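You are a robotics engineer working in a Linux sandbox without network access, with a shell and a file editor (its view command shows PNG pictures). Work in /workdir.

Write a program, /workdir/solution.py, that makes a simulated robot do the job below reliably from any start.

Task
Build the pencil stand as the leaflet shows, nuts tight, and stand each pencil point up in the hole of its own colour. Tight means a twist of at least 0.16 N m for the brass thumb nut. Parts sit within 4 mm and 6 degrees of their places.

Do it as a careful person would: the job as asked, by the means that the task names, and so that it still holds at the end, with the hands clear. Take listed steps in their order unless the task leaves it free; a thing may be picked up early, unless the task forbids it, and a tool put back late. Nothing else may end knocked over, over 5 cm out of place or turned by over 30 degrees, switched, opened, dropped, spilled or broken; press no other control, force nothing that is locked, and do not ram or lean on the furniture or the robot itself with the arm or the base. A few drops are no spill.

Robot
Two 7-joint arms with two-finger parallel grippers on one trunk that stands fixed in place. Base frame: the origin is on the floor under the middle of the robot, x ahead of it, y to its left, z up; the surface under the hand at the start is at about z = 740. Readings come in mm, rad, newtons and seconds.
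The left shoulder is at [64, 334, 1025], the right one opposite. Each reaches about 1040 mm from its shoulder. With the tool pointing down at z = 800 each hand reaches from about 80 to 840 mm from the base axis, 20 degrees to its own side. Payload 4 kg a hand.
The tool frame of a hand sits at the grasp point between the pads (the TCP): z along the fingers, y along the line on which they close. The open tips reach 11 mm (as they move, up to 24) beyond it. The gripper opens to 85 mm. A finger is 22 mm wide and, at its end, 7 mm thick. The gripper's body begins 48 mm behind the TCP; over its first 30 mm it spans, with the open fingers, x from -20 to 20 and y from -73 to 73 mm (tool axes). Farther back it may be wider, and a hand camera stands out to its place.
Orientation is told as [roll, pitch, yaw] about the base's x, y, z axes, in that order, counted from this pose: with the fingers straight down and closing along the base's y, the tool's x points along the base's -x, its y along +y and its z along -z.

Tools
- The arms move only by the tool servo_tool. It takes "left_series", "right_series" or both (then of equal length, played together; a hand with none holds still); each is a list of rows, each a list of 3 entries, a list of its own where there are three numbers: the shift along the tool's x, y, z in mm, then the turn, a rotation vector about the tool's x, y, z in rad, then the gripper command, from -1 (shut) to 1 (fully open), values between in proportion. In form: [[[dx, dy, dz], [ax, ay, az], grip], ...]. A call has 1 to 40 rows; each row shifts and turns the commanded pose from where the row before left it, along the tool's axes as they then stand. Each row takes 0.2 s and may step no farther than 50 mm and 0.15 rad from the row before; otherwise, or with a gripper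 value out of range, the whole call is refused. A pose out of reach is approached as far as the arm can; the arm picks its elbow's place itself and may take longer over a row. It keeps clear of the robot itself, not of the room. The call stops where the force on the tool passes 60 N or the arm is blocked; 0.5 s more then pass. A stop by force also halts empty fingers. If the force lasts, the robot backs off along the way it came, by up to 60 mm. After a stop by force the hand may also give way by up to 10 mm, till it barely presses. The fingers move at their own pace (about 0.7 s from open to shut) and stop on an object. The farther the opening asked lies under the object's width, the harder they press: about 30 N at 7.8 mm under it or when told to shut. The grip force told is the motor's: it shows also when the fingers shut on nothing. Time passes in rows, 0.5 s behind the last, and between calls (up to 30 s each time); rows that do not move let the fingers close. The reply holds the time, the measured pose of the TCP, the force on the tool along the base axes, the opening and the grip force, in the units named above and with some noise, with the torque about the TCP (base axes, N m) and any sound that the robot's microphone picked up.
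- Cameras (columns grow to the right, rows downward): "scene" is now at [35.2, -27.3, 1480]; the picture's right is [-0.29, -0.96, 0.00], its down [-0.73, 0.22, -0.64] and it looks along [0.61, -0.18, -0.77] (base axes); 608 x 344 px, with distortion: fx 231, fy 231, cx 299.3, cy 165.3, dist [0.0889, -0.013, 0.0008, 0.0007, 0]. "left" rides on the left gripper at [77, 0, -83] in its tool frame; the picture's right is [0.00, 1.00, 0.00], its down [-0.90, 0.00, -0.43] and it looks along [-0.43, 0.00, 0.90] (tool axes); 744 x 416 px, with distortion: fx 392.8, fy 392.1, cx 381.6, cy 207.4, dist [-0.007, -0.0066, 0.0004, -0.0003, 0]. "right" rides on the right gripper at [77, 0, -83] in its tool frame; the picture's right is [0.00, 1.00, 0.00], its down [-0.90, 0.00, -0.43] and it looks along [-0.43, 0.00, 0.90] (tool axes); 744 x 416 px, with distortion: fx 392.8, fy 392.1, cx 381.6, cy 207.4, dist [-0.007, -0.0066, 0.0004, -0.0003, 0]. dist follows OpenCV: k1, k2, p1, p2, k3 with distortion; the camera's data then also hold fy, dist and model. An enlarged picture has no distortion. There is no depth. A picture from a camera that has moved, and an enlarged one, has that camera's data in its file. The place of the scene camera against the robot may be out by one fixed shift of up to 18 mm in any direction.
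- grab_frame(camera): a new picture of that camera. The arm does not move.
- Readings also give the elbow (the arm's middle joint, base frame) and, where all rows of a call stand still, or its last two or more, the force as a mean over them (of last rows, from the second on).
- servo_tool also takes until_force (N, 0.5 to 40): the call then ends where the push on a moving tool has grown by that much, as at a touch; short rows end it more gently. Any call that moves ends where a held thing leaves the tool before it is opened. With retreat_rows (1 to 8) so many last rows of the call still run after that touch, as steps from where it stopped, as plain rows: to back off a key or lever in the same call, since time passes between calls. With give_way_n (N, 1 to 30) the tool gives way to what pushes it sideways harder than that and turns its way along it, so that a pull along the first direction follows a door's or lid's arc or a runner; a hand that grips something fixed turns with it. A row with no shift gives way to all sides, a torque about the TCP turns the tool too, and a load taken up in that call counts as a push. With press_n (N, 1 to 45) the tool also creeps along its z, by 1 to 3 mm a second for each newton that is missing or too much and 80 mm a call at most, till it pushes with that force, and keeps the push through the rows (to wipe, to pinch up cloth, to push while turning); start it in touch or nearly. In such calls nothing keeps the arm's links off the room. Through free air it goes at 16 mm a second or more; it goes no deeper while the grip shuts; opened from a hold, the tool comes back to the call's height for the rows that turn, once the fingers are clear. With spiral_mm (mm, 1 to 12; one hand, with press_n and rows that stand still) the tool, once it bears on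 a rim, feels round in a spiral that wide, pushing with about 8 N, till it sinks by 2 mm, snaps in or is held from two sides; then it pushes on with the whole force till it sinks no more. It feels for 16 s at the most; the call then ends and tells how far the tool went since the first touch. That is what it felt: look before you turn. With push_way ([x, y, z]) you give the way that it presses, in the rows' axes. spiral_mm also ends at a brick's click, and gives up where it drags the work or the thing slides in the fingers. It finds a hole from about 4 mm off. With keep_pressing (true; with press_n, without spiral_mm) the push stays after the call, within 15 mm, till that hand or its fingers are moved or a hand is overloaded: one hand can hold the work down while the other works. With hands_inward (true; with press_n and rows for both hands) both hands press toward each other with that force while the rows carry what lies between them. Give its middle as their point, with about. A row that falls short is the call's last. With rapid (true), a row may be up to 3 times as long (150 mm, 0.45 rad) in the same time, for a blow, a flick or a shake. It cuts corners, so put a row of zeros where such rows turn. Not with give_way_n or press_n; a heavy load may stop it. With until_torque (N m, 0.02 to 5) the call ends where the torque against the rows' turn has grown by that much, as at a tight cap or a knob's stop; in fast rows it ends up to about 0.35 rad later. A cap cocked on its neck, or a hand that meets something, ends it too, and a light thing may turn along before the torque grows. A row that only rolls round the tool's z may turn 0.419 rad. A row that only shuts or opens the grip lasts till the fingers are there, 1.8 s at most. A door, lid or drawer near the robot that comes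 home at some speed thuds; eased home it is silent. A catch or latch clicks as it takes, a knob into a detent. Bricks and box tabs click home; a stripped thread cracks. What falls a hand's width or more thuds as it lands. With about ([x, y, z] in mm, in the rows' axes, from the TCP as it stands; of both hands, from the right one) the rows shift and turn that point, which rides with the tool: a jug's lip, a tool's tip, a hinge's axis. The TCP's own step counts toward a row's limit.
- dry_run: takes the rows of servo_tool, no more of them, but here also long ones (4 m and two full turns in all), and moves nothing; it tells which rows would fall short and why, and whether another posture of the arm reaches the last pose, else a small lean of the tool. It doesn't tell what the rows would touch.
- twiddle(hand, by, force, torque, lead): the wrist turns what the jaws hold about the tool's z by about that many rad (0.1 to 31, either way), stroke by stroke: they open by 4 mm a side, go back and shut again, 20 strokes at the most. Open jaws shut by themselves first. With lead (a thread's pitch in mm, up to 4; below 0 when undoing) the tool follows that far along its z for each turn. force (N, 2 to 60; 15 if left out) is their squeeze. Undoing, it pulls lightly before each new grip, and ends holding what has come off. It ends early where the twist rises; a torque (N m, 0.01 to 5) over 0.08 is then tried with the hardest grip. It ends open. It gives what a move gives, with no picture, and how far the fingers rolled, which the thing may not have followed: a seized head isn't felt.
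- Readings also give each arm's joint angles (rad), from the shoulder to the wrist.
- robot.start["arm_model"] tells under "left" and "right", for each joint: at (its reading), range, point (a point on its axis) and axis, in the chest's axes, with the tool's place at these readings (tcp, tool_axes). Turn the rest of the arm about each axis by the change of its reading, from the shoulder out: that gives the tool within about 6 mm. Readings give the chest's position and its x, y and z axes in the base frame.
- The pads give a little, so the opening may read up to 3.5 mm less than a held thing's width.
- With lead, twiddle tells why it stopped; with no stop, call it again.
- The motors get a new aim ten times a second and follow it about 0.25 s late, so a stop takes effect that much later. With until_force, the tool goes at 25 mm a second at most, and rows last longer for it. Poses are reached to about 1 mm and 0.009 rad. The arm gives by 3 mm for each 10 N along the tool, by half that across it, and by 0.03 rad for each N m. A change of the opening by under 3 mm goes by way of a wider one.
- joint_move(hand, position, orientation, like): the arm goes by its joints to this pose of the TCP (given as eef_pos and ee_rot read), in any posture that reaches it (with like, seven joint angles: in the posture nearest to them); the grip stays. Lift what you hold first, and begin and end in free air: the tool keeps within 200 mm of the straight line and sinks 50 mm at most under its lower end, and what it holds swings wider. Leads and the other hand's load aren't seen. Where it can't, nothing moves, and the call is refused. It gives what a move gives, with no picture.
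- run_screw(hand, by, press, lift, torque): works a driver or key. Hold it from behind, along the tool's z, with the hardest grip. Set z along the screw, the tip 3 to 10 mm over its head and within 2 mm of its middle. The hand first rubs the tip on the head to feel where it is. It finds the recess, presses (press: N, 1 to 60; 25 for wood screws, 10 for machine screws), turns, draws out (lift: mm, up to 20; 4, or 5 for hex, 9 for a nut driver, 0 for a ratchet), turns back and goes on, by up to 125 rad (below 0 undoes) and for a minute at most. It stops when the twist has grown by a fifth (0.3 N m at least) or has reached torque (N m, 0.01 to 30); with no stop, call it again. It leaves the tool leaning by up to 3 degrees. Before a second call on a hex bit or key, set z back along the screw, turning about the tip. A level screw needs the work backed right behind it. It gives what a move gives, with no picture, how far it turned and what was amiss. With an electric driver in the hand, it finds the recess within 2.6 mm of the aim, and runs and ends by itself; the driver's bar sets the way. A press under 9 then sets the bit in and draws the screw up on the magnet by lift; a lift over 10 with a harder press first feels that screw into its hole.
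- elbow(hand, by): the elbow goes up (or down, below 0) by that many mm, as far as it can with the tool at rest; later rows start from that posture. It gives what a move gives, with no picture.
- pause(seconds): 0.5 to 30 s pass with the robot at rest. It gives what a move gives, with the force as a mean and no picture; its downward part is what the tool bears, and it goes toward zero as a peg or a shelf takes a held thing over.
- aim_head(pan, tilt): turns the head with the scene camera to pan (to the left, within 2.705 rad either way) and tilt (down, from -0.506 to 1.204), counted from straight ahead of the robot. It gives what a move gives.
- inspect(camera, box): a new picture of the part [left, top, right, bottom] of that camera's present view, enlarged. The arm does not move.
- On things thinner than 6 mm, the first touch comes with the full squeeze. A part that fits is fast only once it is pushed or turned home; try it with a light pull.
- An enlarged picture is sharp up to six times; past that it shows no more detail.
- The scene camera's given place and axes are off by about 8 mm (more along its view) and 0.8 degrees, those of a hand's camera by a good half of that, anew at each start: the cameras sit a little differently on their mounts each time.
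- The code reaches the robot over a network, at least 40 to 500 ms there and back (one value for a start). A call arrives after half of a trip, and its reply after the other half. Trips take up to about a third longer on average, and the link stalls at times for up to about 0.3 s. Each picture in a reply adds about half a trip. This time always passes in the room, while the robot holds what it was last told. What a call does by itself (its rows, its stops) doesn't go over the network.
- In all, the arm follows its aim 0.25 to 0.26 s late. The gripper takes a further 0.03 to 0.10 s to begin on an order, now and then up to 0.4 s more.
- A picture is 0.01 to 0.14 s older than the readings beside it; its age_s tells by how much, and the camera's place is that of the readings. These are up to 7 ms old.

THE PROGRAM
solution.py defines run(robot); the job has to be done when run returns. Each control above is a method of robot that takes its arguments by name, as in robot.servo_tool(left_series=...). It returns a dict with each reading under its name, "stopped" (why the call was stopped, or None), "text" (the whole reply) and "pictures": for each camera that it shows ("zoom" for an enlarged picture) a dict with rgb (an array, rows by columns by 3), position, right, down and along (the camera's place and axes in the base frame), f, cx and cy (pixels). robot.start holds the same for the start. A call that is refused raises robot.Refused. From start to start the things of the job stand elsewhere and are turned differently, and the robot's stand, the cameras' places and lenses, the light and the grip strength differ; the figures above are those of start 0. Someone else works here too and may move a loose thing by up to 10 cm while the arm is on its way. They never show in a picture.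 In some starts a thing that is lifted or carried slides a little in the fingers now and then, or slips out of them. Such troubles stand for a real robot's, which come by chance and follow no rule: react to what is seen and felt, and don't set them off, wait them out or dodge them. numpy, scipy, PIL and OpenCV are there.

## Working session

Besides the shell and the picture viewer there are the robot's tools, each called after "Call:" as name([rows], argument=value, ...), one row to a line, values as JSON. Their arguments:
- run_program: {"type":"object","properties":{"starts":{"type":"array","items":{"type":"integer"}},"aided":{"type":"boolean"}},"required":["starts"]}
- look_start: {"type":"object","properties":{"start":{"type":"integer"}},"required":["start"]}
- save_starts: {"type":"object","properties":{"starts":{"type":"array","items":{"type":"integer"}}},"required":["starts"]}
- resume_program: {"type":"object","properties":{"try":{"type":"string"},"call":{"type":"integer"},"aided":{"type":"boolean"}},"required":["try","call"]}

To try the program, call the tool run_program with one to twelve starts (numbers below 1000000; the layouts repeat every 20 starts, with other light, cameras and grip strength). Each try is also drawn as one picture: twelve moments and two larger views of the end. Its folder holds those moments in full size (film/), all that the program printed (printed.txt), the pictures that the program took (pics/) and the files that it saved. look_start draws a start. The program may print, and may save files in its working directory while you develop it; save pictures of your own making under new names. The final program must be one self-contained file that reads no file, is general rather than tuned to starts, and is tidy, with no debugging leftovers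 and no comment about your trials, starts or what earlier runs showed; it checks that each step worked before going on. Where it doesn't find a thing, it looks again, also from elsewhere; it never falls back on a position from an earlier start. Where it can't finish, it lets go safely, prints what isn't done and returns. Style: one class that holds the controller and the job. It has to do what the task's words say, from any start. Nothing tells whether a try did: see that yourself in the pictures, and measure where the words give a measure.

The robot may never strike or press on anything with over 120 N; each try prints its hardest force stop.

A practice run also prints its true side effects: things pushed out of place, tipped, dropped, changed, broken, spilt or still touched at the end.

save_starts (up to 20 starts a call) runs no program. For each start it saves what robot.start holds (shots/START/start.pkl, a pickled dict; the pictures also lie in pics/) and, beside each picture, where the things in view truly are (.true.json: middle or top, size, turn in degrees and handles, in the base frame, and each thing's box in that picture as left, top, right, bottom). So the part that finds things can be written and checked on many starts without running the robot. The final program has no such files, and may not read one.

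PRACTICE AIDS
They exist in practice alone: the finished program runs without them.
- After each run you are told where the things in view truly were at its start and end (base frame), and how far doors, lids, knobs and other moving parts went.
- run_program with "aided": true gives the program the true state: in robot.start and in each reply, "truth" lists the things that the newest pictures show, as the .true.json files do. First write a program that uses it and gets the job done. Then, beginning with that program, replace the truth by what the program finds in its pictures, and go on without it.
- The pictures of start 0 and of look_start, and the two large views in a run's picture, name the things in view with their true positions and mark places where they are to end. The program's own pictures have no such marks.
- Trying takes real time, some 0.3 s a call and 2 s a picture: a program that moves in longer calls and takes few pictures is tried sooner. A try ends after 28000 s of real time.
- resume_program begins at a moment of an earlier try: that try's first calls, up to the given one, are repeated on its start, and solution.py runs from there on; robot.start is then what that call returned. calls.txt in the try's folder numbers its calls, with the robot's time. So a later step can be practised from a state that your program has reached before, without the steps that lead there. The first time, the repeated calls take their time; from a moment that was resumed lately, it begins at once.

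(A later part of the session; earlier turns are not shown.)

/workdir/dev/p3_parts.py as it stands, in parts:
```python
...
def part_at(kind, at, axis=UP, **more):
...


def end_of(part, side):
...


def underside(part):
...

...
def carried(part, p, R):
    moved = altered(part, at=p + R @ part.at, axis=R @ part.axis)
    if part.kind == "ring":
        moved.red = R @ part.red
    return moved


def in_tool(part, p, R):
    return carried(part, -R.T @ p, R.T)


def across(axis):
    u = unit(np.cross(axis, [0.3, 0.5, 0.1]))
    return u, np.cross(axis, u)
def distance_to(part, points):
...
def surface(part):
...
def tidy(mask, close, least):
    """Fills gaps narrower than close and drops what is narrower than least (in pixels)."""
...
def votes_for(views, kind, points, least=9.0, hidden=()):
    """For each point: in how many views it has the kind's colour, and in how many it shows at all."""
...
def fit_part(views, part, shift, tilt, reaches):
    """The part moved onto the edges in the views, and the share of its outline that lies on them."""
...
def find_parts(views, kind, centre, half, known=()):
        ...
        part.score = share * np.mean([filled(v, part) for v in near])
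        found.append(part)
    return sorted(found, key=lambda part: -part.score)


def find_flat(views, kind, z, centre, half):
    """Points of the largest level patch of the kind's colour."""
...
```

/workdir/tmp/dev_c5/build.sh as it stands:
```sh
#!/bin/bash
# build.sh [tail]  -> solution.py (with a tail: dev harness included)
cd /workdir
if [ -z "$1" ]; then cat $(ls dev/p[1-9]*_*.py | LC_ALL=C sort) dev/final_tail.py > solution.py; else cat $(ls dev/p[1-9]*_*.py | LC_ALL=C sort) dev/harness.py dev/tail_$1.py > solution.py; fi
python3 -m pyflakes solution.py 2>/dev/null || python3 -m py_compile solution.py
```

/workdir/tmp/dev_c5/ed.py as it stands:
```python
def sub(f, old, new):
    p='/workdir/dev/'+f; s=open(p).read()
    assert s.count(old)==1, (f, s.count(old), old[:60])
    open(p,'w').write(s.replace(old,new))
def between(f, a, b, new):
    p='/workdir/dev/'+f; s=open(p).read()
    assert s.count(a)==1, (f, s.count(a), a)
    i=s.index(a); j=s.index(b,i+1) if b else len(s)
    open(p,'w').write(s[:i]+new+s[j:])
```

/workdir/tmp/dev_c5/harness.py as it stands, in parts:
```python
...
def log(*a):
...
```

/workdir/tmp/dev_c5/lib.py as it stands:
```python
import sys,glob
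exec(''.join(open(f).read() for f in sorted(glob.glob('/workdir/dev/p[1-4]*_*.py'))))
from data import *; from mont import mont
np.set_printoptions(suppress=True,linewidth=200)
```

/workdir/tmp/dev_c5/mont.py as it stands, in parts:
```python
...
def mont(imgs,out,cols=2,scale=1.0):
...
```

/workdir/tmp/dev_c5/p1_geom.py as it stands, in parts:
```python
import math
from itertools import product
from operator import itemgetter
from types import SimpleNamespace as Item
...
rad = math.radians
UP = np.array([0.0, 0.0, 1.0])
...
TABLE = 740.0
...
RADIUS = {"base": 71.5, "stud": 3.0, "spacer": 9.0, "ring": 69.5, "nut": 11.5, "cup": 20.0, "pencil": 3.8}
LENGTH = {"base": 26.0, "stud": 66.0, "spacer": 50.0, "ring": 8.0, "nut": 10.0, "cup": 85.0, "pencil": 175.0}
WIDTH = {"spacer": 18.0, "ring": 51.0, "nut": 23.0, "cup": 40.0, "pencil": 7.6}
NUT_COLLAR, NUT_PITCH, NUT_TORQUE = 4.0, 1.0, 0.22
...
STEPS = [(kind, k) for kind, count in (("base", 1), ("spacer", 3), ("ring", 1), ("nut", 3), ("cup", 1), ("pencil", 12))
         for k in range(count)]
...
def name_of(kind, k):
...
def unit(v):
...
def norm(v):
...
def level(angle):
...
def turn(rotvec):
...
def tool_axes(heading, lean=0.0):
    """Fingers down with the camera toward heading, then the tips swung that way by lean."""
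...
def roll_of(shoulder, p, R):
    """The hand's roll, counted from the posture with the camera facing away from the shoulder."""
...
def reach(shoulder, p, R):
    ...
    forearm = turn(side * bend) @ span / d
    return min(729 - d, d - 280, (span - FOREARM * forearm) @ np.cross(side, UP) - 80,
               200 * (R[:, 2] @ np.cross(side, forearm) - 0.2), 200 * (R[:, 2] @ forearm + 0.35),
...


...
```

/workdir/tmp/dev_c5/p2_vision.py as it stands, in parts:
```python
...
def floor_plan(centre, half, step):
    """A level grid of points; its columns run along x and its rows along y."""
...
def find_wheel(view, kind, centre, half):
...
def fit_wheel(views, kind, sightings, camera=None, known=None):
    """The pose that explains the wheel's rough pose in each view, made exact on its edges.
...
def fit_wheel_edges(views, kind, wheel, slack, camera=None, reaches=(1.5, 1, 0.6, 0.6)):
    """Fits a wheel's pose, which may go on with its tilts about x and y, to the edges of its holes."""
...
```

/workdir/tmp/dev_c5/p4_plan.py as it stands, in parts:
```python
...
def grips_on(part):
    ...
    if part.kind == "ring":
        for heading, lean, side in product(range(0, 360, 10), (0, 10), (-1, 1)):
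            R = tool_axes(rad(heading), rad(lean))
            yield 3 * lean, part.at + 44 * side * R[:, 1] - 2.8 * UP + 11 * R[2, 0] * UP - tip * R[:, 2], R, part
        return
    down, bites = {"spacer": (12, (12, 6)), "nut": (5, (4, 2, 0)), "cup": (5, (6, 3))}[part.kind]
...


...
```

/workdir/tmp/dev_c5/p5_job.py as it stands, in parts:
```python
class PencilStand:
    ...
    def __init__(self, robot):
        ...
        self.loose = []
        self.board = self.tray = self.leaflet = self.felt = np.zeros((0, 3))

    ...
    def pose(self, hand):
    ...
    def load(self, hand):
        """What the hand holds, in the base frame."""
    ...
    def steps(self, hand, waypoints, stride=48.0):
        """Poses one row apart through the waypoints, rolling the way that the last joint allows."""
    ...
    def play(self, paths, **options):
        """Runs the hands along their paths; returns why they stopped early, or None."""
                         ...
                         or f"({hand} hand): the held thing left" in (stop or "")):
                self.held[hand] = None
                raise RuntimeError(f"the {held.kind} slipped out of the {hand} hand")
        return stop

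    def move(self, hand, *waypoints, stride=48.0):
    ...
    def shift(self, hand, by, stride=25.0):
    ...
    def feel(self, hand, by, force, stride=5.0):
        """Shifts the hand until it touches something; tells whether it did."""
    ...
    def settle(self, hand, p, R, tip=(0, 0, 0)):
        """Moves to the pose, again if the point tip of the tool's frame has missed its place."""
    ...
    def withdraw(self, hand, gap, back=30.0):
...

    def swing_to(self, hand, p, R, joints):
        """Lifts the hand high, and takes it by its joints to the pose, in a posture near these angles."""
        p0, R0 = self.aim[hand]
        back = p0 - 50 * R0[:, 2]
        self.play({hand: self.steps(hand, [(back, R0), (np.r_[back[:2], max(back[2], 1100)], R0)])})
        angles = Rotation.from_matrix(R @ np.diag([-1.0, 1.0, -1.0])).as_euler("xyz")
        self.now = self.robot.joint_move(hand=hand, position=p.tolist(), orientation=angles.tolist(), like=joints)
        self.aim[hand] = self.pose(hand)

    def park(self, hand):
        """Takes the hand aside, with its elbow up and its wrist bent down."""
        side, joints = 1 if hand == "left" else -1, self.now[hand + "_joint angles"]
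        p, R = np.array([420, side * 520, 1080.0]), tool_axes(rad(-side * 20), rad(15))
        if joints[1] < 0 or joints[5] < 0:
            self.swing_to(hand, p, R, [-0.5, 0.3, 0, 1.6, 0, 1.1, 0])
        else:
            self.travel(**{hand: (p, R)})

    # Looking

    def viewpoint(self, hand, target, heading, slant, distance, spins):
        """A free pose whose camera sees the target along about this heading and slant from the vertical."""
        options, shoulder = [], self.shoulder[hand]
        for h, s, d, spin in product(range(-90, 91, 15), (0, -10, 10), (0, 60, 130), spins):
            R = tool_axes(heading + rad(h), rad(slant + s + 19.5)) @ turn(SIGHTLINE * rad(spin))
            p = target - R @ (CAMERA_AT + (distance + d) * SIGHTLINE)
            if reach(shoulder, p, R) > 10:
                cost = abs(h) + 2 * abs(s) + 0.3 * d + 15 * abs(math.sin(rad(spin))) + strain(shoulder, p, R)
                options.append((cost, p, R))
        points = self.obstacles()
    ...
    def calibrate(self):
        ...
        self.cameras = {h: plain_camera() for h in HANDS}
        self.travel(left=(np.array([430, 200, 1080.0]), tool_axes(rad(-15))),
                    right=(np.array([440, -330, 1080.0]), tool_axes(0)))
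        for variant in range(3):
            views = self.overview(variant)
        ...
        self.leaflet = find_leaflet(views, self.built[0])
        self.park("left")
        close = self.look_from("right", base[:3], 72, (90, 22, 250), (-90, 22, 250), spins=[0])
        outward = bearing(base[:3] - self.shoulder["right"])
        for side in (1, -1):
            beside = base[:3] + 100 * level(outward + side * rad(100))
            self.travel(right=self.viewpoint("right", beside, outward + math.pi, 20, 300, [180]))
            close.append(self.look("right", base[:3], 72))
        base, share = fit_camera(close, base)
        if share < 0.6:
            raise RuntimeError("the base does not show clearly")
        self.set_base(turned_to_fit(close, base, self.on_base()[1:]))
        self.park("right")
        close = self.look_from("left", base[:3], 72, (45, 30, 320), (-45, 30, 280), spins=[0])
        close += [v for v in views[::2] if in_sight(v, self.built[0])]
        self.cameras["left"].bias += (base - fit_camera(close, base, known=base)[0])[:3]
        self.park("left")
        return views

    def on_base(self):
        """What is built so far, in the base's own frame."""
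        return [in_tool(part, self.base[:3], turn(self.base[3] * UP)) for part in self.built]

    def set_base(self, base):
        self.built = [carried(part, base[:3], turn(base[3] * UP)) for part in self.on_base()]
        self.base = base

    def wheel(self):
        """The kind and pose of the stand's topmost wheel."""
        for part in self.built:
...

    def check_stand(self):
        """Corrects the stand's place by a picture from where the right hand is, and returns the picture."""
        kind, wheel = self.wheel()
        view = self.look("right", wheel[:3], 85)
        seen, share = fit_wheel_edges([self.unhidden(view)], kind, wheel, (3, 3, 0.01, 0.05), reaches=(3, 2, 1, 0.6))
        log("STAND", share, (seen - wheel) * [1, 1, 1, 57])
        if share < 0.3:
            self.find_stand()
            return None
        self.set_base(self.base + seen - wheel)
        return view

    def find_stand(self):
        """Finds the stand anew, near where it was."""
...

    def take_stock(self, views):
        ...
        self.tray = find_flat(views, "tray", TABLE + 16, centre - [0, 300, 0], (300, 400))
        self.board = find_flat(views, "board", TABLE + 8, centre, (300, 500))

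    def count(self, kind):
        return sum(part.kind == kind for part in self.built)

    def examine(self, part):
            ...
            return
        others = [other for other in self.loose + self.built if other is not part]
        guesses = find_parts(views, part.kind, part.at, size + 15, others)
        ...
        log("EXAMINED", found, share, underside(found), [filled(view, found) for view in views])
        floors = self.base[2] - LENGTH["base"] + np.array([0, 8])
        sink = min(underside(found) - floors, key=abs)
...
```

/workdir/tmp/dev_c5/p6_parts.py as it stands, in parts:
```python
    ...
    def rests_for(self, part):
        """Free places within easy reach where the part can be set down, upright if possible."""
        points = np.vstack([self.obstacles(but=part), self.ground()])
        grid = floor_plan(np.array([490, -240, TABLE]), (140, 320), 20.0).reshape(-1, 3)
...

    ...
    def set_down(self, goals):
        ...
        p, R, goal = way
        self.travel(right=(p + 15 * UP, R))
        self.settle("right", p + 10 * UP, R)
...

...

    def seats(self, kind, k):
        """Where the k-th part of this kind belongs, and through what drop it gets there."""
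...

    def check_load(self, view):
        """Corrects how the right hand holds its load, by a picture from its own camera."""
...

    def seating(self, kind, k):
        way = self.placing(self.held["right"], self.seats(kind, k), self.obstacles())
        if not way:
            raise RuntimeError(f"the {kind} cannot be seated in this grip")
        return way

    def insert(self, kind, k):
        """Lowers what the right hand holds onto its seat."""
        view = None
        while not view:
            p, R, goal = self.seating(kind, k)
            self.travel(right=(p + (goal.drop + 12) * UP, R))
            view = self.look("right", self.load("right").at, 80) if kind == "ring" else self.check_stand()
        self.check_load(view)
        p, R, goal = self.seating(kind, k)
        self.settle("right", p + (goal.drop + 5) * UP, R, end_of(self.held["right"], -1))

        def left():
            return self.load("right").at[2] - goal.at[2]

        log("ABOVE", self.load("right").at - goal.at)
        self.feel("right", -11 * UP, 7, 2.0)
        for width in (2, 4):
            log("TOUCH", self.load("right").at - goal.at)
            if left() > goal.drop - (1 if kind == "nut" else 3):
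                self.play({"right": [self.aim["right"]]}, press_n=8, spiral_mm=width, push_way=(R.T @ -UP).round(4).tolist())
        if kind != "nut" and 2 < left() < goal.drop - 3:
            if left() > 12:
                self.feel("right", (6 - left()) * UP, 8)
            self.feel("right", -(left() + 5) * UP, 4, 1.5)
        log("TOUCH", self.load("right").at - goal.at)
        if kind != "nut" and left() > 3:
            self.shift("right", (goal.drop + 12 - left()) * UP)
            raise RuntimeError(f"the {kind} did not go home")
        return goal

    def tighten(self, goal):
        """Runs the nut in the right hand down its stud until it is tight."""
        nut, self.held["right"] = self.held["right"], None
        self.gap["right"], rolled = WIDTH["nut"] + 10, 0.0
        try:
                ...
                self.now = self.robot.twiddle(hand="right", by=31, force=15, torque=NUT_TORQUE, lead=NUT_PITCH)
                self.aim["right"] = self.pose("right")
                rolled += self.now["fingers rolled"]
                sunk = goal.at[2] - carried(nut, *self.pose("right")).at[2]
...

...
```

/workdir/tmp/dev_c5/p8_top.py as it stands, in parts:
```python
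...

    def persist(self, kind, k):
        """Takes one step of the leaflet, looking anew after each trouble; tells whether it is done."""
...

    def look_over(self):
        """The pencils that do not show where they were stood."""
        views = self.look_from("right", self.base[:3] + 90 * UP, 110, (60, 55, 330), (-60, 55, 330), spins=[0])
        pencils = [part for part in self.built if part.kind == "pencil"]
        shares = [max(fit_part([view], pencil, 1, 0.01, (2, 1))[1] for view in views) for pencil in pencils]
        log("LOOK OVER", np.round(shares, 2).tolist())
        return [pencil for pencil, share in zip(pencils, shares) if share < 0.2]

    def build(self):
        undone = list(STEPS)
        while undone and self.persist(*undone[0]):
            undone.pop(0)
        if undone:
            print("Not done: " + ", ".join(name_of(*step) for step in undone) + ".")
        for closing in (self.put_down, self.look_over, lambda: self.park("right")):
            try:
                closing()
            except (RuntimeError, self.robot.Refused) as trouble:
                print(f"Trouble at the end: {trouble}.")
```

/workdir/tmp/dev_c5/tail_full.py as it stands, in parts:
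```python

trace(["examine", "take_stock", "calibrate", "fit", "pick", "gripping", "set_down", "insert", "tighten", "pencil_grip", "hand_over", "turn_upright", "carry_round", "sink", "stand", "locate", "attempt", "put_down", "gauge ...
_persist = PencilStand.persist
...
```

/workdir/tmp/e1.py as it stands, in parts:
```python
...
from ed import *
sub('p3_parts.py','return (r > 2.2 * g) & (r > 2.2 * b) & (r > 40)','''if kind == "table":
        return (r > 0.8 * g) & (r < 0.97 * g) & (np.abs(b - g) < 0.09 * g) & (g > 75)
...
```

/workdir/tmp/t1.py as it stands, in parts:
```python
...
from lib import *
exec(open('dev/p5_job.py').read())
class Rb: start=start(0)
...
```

```bash
cd /workdir; cat > tmp/e2.py <<'E'
import sys; sys.path.insert(0,'dev')
from ed import *
sub('p1_geom.py','np.cross(side, UP) - 80,','np.cross(side, UP) - 115,')

# slip
sub('p5_job.py','''                self.held[hand] = None
                raise RuntimeError(f"the {held.kind} slipped''','''                self.held[hand] = None
                self.grip(hand, WIDTH[held.kind] + 8)
                raise RuntimeError(f"the {held.kind} slipped''')
sub('p5_job.py','self.board = self.tray = self.leaflet = self.felt = np.zeros((0, 3))','self.board = self.tray = self.leaflet = self.felt = self.not_bare = np.zeros((0, 3))')

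between('p5_job.py','    def swing_to(','    # Looking','''    def swing_to(self, hand, p, R, joints):
        """Lifts the hand high, and takes it by its joints to the pose, in a posture near these angles."""
        p0, R0 = self.aim[hand]
        back = p0 - 50 * R0[:, 2]
        high = np.r_[back[:2], max(back[2], 1100)]
        angles = Rotation.from_matrix(R @ np.diag([-1.0, 1.0, -1.0])).as_euler("xyz")
        for way in ([back, high], [high + 60 * unit((p - high) * [1, 1, 0])], [high + 50 * UP]):
            self.play({hand: self.steps(hand, [(q, R0) for q in way])})
            with suppress(self.robot.Refused):
                self.now = self.robot.joint_move(hand=hand, position=p.tolist(), orientation=angles.tolist(), like=joints)
                self.aim[hand] = self.pose(hand)
                return
        raise RuntimeError(f"the {hand} arm found no way into another posture")

    def flipped(self, hand):
        """Whether the arm leans backward or its wrist is bent up."""
        joints = self.now[hand + "_joint angles"]
        return joints[1] < 0 or joints[5] < 0

    def park(self, hand):
        """Takes the hand aside, with its elbow up and its wrist bent down."""
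        side = 1 if hand == "left" else -1
        p, R = np.array([500, side * 550, 1060.0]), tool_axes(rad(-side * 10), rad(5))
        if not self.flipped(hand):
            with suppress(RuntimeError):
                return self.travel(**{hand: (p, R)})
        self.swing_to(hand, p, R, [-0.4, 0.45, 0, 1.3, 0, 1.3, 0])

''')
sub('p1_geom.py','import math\n','import math\nfrom contextlib import suppress\n')
sub('p5_job.py','''        self.travel(left=(np.array([430, 200, 1080.0]), tool_axes(rad(-15))),
                    right=(np.array([440, -330, 1080.0]), tool_axes(0)))
''','''        self.travel(left=(np.array([480, 200, 1060.0]), tool_axes(rad(-15))),
                    right=(np.array([500, -430, 1060.0]), tool_axes(0)))
''')
between('p5_job.py','    def check_stand(','    def find_stand','''    def check_stand(self):
        """Corrects the stand's place by a picture from where the right hand is; tells whether that was enough."""
        kind, wheel = self.wheel()
        view = self.unhidden(self.look("right", wheel[:3], 85))
        seen, share = fit_wheel_edges([view], kind, wheel, (3, 3, 0.01, 0.05), reaches=(3, 2, 1, 0.6))
        log("STAND", share, (seen - wheel) * [1, 1, 1, 57])
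        if share < 0.3:
            self.find_stand()
        else:
            self.set_base(self.base + seen - wheel)
        return share >= 0.3

''')
sub('p5_job.py','''        self.board = find_flat(views, "board", TABLE + 8, centre, (300, 500))
''','''        self.board = find_flat(views, "board", TABLE + 8, centre, (300, 500))
        table = floor_plan(centre + TABLE * UP, (380, 560), 10.0)
        self.not_bare = table[tidy(votes_for(views, "table", table)[0], 3, 1) == 0]
''')
between('p5_job.py','        if part.kind == "ring":\n            scores','        others = [other','''        if part.kind == "ring":
            wheel = end_of(part, 1)
            for half in (45, 6):
                scores, sightings = zip(*[find_wheel(v, "ring", wheel[:3], half) for v in views])
                wheel, share = fit_wheel(views, "ring", sightings)
            log("RING", scores, wheel, share)
            if min(scores) < 0.6 or share < 0.3:
                raise RuntimeError("the ring is not where it was")
            part.at, part.red = self.grounded(part_at("ring", wheel[:3] - 4 * UP)), level(wheel[3])
            return
''')
between('p5_job.py','        floors = self.base[2]',None,'''        part.at, part.axis = self.grounded(found), found.axis

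    def grounded(self, part):
        """The part's middle, set exactly on the table or the board if it is nearly there."""
        floors = self.base[2] - LENGTH["base"] + np.array([0, 8])
        sink = min(underside(part) - floors, key=abs)
        return part.at - sink * UP * (abs(sink) < 3)
''')
sub('p3_parts.py','''        found.append(part)
    return sorted(found, key=lambda part: -part.score)''','''        if all(distance_to(other, part.at) > 2 for other in [*known, *found]):
            found.append(part)
    return sorted(found, key=lambda part: -part.score)''')
sub('p4_plan.py','''        for heading, lean, side in product(range(0, 360, 10), (0, 10), (-1, 1)):
            R = tool_axes(rad(heading), rad(lean))
            yield 3 * lean, part.at + 44 * side * R[:, 1] - 2.8 * UP + 11 * R[2, 0] * UP - tip * R[:, 2], R, part
''','''        for heading, lean, side, down in product(range(0, 360, 10), (0, 10), (-1, 1), (2.8, 1.2)):
            R = tool_axes(rad(heading), rad(lean))
            pinch = part.at + 44 * side * R[:, 1] + (11 * R[2, 0] - down) * UP
            yield 3 * lean - 30 * down, pinch - tip * R[:, 2], R, part
''')

sub('p6_parts.py','points = np.vstack([self.obstacles(but=part), self.ground()])','points = np.vstack([self.obstacles(but=part), self.ground(), self.not_bare])')
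between('p6_parts.py','        self.travel(right=(p + 15 * UP, R))','    def seats(','''        self.travel(right=(p + 40 * UP, R))
        if self.feel("right", -52 * UP, 3, 3.0) and self.load("right").at[2] > goal.at[2] + 11:
            self.felt = np.vstack([self.felt, surface(goal)])
            self.shift("right", 30 * UP)
            raise RuntimeError(f"something lies where the {goal.kind} was to be set down")
        self.loose.append(goal)
        self.withdraw("right", WIDTH[goal.kind] + 8)
        return goal

    def set_aside(self, part):
        """Takes the part and sets it down in a free place, upright if it can be gripped for that."""
        for rests in self.rests_for(part):
            grip = self.gripping(part, rests)
            if grip:
                self.pick(part, *grip)
                return self.set_down(rests)
        raise RuntimeError(f"the {part.kind} cannot be gripped where it is")

    def clear_base(self):
        """Sets aside the loose parts that lean over the base."""
        for part in list(self.loose):
            points = surface(part) - self.base[:3]
            if np.any((np.hypot(*points.T[:2]) < RADIUS["base"] - 3) & (points[:, 2] > 0)):
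                self.examine(part)
                self.set_aside(part)
                self.find_stand()

    def fetch(self, kind, goals):
        """Gets a part of this kind into the right hand, in a grip that suits one of the goals."""
        parts = [part for part in self.loose if part.kind == kind]
        if not parts:
            raise RuntimeError(f"no {kind} is to be seen")
        part = min(parts, key=lambda part: norm(part.at - self.base[:3]))
        for _ in range(4):
            self.examine(part)
            grip = self.gripping(part, goals)
            if grip:
                return self.pick(part, *grip)
            part = self.set_aside(part)
        raise RuntimeError(f"the {kind} cannot be brought upright")

''')
between('p6_parts.py','    def check_load(',None,'''    def seating(self, kind, k):
        """The pose of the right hand that seats its load; with a nut it is rolled back, ready to turn."""
        held = self.held["right"]
        way = self.placing(held, self.seats(kind, k), self.obstacles())
        if not way:
            raise RuntimeError(f"the {kind} cannot be seated in this grip")
        p, R, goal = way
        if kind == "nut":
            R = R @ turn([0, 0, -1.2 - roll_of(self.shoulder["right"], p, R)])
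        return goal.at - R @ held.at, R, goal

    def hover(self, kind, k, nudge=(0, 0)):
        """Brings the load just over its seat, checking from there where the stand is; returns the seat."""
        for _ in range(3):
            p, R, goal = self.seating(kind, k)
            self.travel(right=(p + (goal.drop + 12) * UP, R))
            if kind == "ring" or self.check_stand():
                p, R, goal = self.seating(kind, k)
                self.settle("right", p + np.r_[nudge, goal.drop + 4.5], R, end_of(self.held["right"], -1))
                log("ABOVE", self.load("right").at - goal.at)
                return goal
        raise RuntimeError("the stand does not show clearly")

    def insert(self, kind, k):
        """Lowers the load onto its seat, feeling round for the way wherever it catches, and lets go."""
        goal = self.hover(kind, k)

        def left():
            return self.load("right").at[2] - goal.at[2]

        for width in (0, 2, 2, 4, 2, 4):
            if width:
                down = self.aim["right"][1].T @ -UP
                self.play({"right": [self.aim["right"]]}, press_n=8, spiral_mm=width, push_way=down.round(4).tolist())
            touched = self.feel("right", -(left() + 8) * UP, 6, 2.0)
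            log("TOUCH", self.load("right").at - goal.at)
            if not touched or left() < -3.5:
                break
            if left() < 3:
                self.built.append(goal)
                return self.withdraw("right", WIDTH[kind] + 8)
        self.shift("right", (goal.drop + 12 - left()) * UP)
        raise RuntimeError(f"the {kind} did not go home")

    def start_thread(self, k):
        """Turns the nut onto the tip of its stud until it holds against a light pull; returns its seat."""
        for nudge in ((0, 0), (0, 0), (1.5, 0), (-1.5, 0), (0, 1.5), (0, -1.5), (0, 0), (-1.2, 1.2), (1.2, -1.2)):
            goal = self.hover("nut", k, nudge)
            self.feel("right", -11 * UP, 4, 1.5)
            log("TOUCH", self.load("right").at - goal.at)
            p, R = self.aim["right"]
            self.play({"right": [(p, R @ turn([0, 0, 0.4 * n])) for n in range(7)]}, press_n=5)
            log("ROLLED", self.load("right").at - goal.at)
            if all(self.feel("right", 4 * UP, 3, 0.8) for _ in range(2)):
                return goal
            self.move("right", (self.aim["right"][0], R), (p + 12 * UP, R))
        raise RuntimeError("the nut did not take its thread")

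    def tighten(self, goal):
        """Runs the started nut down its stud until the twist is reached."""
        nut, self.held["right"], rolled = self.held["right"], None, 0.0
        for _ in range(5):
            self.now = self.robot.twiddle(hand="right", by=31, force=15, torque=NUT_TORQUE, lead=NUT_PITCH)
            self.aim["right"], self.gap["right"] = self.pose("right"), WIDTH["nut"] + 11
            rolled += self.now["fingers rolled"]
            high = carried(nut, *self.pose("right")).at[2] - goal.at[2] - max(5.5 - NUT_PITCH * rolled / (2 * math.pi), 0.5)
            log("TWIDDLE", rolled, high)
            if "torque asked for" in (self.now["stopped"] or "") and rolled > 25:
                self.built.append(goal)
                return self.shift("right", 30 * UP, 15)
            if abs(high) > 1.5 or self.now["stopped"]:
                self.grip("right", self.gap["right"])
                self.feel("right", -high * UP, 5, 2.0)
        self.shift("right", 30 * UP, 15)
        raise RuntimeError("the nut did not get tight")

    def fit(self, kind, k):
        """Fetches the k-th part of this kind and fits it to the stand."""
        if not self.count("ring"):
            self.clear_base()
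        self.fetch(kind, self.seats(kind, k))
        if kind == "nut":
            self.tighten(self.start_thread(k))
        else:
            self.insert(kind, k)
        self.check_stand()
''')

between('p8_top.py','        self.park("left")\n        if self.held["right"]:','    def persist','''        self.park("left")
        if self.held["right"] and self.flipped("right"):
            self.park("right")
        if self.held["right"]:
            self.set_down(sum(self.rests_for(self.load("right")), []))

    def attempt(self, kind, k, trial):
        """One try at a step; each but the first begins with empty hands and new pictures."""
        if trial:
            self.put_down()
            self.gap["right"] = 85.0
            self.park("right")
        if kind == "base":
            self.take_stock(self.calibrate())
        elif self.count(kind) > k:
            return
        elif kind == "pencil":
            self.stand(k, trial)
        else:
            if trial:
                self.find_stand()
                self.park("right")
                self.take_stock(self.overview(trial))
                log(self.loose)
                self.park("left")
            self.fit(kind, k)

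''')
between('p8_top.py','    def look_over(',None,'''    def look_over(self):
        """Looks at the stand from two sides, and names any pencil that does not show in its hole."""
        views = self.look_from("right", self.base[:3] + 90 * UP, 110, (40, 40, 340), (-40, 40, 340), spins=[0])
        for pencil in self.built:
            if pencil.kind == "pencil":
                share = max(fit_part([view], pencil, 1, 0.01, (2, 1))[1] for view in views)
                log("LOOK OVER", pencil.colour, share)
                if share < 0.2:
                    print(f"The {pencil.colour} pencil does not show in its hole.")

    def build(self):
        """Works through the leaflet, and ends with both hands empty and aside."""
        undone = list(STEPS)
        while undone and self.persist(*undone[0]):
            undone.pop(0)
        if undone:
            print("Not done: " + ", ".join(name_of(*step) for step in undone) + ".")
        for closing in (self.put_down, self.look_over, self.put_down, lambda: self.park("right")):
            try:
                closing()
            except (RuntimeError, self.robot.Refused) as trouble:
                print(f"Trouble at the end: {trouble}.")
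''')
sub('tail_full.py','"insert", "tighten"','"insert", "start_thread", "set_aside", "find_stand", "swing_to", "tighten"')
E
python3 tmp/e2.py && dev/build.sh full && cat tmp/t21.py | head -70
```

```text
import sys,os,pickle,warnings; sys.path.insert(0,'/workdir/tmp'); sys.path.insert(0,'/workdir/dev'); os.chdir('/workdir/tmp')
exec(open('/workdir/solution.py').read())
from fake import Fake; from data import start
os.chdir('/workdir'); from t7 import true_pencils,T
st=pickle.load(open('runs/016_start0/state_247.pkl','rb'))
def fit_part(v,p,*a): return p,1
def fit_in_jaws(v,h,*a): return h,0
def lacquer_of(*a): return np.ones(3)
def fit_ends(*a): return 0
class F2(Fake):
    def joint_move(s,hand,position,orientation,like):
        s.r[hand+'_joint angles']=like; return Fake.joint_move(s,hand,position,orientation,like)
    def servo_tool(s,**k):
        if k.get('until_force')==4 and 'right_series' in k and len(k['right_series'])>15:
            k['right_series']=k['right_series'][:-5]; r=Fake.servo_tool(s,**k); r['stopped']='touch'; return r
        return Fake.servo_tool(s,**k)
for n in map(int,sys.argv[1:]):
    F=F2(st['now']); F.start=start(0); job=PencilStand(F); vars(job).update(pickle.loads(pickle.dumps(st))); del job.ground; job.robot=Spy(F); job.loose=[]
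    b=[t for t in T[n] if 'base' in t[0]][0]; job.set_base(np.r_[b[1][:2],766,rad(n*47)])
    P=true_pencils(n); c=np.mean([p.at for p in P.values()],0); job.tray=floor_plan(c-4*UP,(100,165),4.).reshape(-1,3)
    job.leaflet=job.leaflet+[max(c[0]-686,b[1][0]-609,0)+30,0,0]
    job.look=lambda *a:Item(image=np.ones((40,40,3))*129,camera=job.cameras['right']); job.check_stand=lambda:True
    table_colour=lambda v:np.ones(3)*129
    job.park('right'); job.scan(c,460); job.scan(c,340)
    for col,p in P.items(): p.colour=col; p.lacquer=np.ones(3); job.loose.append(p)
    out=[]; t=time.time()
    for k,col in enumerate(PAINTS):
        if col not in P: job.built.append(standing_on('pencil',holes_of(job.base)[k]-10*UP)); continue
        g=job.pencil_grip(P[col]); pts=np.vstack([surface(b) for b in job.built]); i=len(F.trail)
        try: job.stand(k,0)
        except RuntimeError as e: out.append('%s: %s'%(col,e)); break
        tr=F.trail[i:]
        out.append('%s g%d l%d a%d c%d r%d L%d'%(col[:3],g[2],round(math.degrees(math.acos(min(1,-g[1][2,2])))),round((g[0]-P[col].at)@P[col].axis),min(clearance(pts,q,Q,16) for h,q,Q in tr if h=='right'),min(reach(job.shoulder['right'],q,Q) for h,q,Q in tr if h=='right'),min(clearance(pts,q,Q,44) for h,q,Q in tr if h=='left')))
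    job.put_down(); 
    try: job.look_over(); job.park('right')
    except RuntimeError as e: out.append(str(e))
    print(n,b[1][:2],c.round()[:2],round(time.time()-t),round(F.t),' | '.join(out))
```

```bash
cd /workdir; cat > tmp/e3.py <<'E'
import sys; sys.path.insert(0,'dev')
from ed import *
sub('p8_top.py','''            self.gap["right"] = 85.0
            self.park("right")
''','''            self.park("right")
            self.gap["right"] = 85.0
''')
sub('p6_parts.py','''        nut, self.held["right"], rolled = self.held["right"], None, 0.0
''','''        nut, rolled = self.held["right"], 0.0
        self.held["right"], self.gap["right"] = None, WIDTH["nut"] + 11
''')
sub('p6_parts.py','''            self.aim["right"], self.gap["right"] = self.pose("right"), WIDTH["nut"] + 11
''','''            self.aim["right"] = self.pose("right")
''')
between('p8_top.py','        for closing in',None,'''        for _ in range(3):
            try:
                self.put_down()
                self.park("right")
                return self.look_over()
            except (RuntimeError, self.robot.Refused) as trouble:
                print(f"Trouble at the end: {trouble}.")
''')
E
python3 tmp/e3.py && dev/build.sh full && sed -i 's/del job.ground; /vars(job).pop("ground",0); /' tmp/t21.py && timeout 500 python3 tmp/t21.py 0 13 19 2>&1 | cut -c1-600
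cat > tmp/t34.py <<'E'
import sys; sys.path.insert(0,'dev'); sys.path.insert(0,'tmp')
from lib import *
from t13 import views_of
from t24 import overviews
ims=[]; centre=np.array([600,-130,0])
for run in sorted(glob.glob('runs/018*')):
    V=views_of(run,overviews(run)[0],450)
    table = floor_plan(centre + TABLE * UP, (380, 560), 10.0)
    m=tidy(votes_for(V, "table", table)[0], 3, 1)>0
    im=np.dstack([m*200]*3).astype(np.uint8)
    cv2.rectangle(im,(int((350-220)/10),int((-560+690)/10)),(int((630-220)/10),int((80+690)/10)),(255,0,0))
    ims.append(cv2.resize(im.transpose(1,0,2)[::-1,::-1],None,fx=3,fy=3,interpolation=0))
mont(ims,'tmp/m.png',4,1)
E
python3 tmp/t34.py
```

```text
/workdir/tmp/t21.py:16: UserWarning: Gimbal lock detected. Setting third angle to zero since it is not possible to uniquely determine all angles.
  return Fake.servo_tool(s,**k)
/workdir/tmp/t21.py:15: UserWarning: Gimbal lock detected. Setting third angle to zero since it is not possible to uniquely determine all angles.
  k['right_series']=k['right_series'][:-5]; r=Fake.servo_tool(s,**k); r['stopped']='touch'; return r
0 [ 612. -211.] [ 686. -470.] 13 304 red g14 l0 a10 c45 r-34 L50 | ora g14 l0 a10 c6 r-34 L50 | yel g14 l0 a10 c6 r-54 L50 | gre g14 l0 a10 c6 r-34 L50 | tea g14 l0 a10 c6 r-34 L50 | blu g14 l0 a10 c6 r-54 L50 | pur g14 l0 a10 c6 r-34 L50 | pin g14 l0 a10 c6 r-34 L50 | whi g14 l0 a10 c6 r-34 L50 | gre g14 l0 a10 c6 r-34 L50 | bla g14 l0 a10 c6 r-54 L50 | bro g14 l0 a10 c6 r-34 L50
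13 [ 656. -305.] [ 621. -590.] 10 302 red g14 l0 a10 c45 r2 L50 | ora g14 l0 a10 c6 r2 L50 | yel g14 l0 a10 c6 r-13 L50 | gre g14 l0 a10 c6 r2 L50 | tea g14 l0 a10 c6 r2 L50 | blu g14 l0 a10 c6 r-13 L50 | pur g14 l0 a10 c6 r2 L50 | pin g14 l0 a10 c6 r2 L50 | whi g14 l0 a10 c6 r2 L50 | gre g14 l0 a10 c6 r2 L50 | bla g14 l0 a10 c6 r-13 L50 | bro g14 l0 a10 c6 r2 L50
19 [ 564. -239.] [ 615. -537.] 11 300 red g14 l0 a10 c45 r-25 L43 | ora g14 l0 a10 c6 r-25 L43 | yel g14 l0 a10 c6 r-44 L46 | gre g14 l0 a10 c6 r-25 L28 | tea g14 l0 a10 c6 r-25 L43 | blu g14 l0 a10 c6 r-44 L46 | pur g14 l0 a10 c6 r-25 L28 | pin g14 l0 a10 c6 r-25 L43 | whi g14 l0 a10 c6 r-25 L43 | gre g14 l0 a10 c6 r-25 L43 | bla g14 l0 a10 c6 r-44 L46 | bro g14 l0 a10 c6 r-25 L28
```

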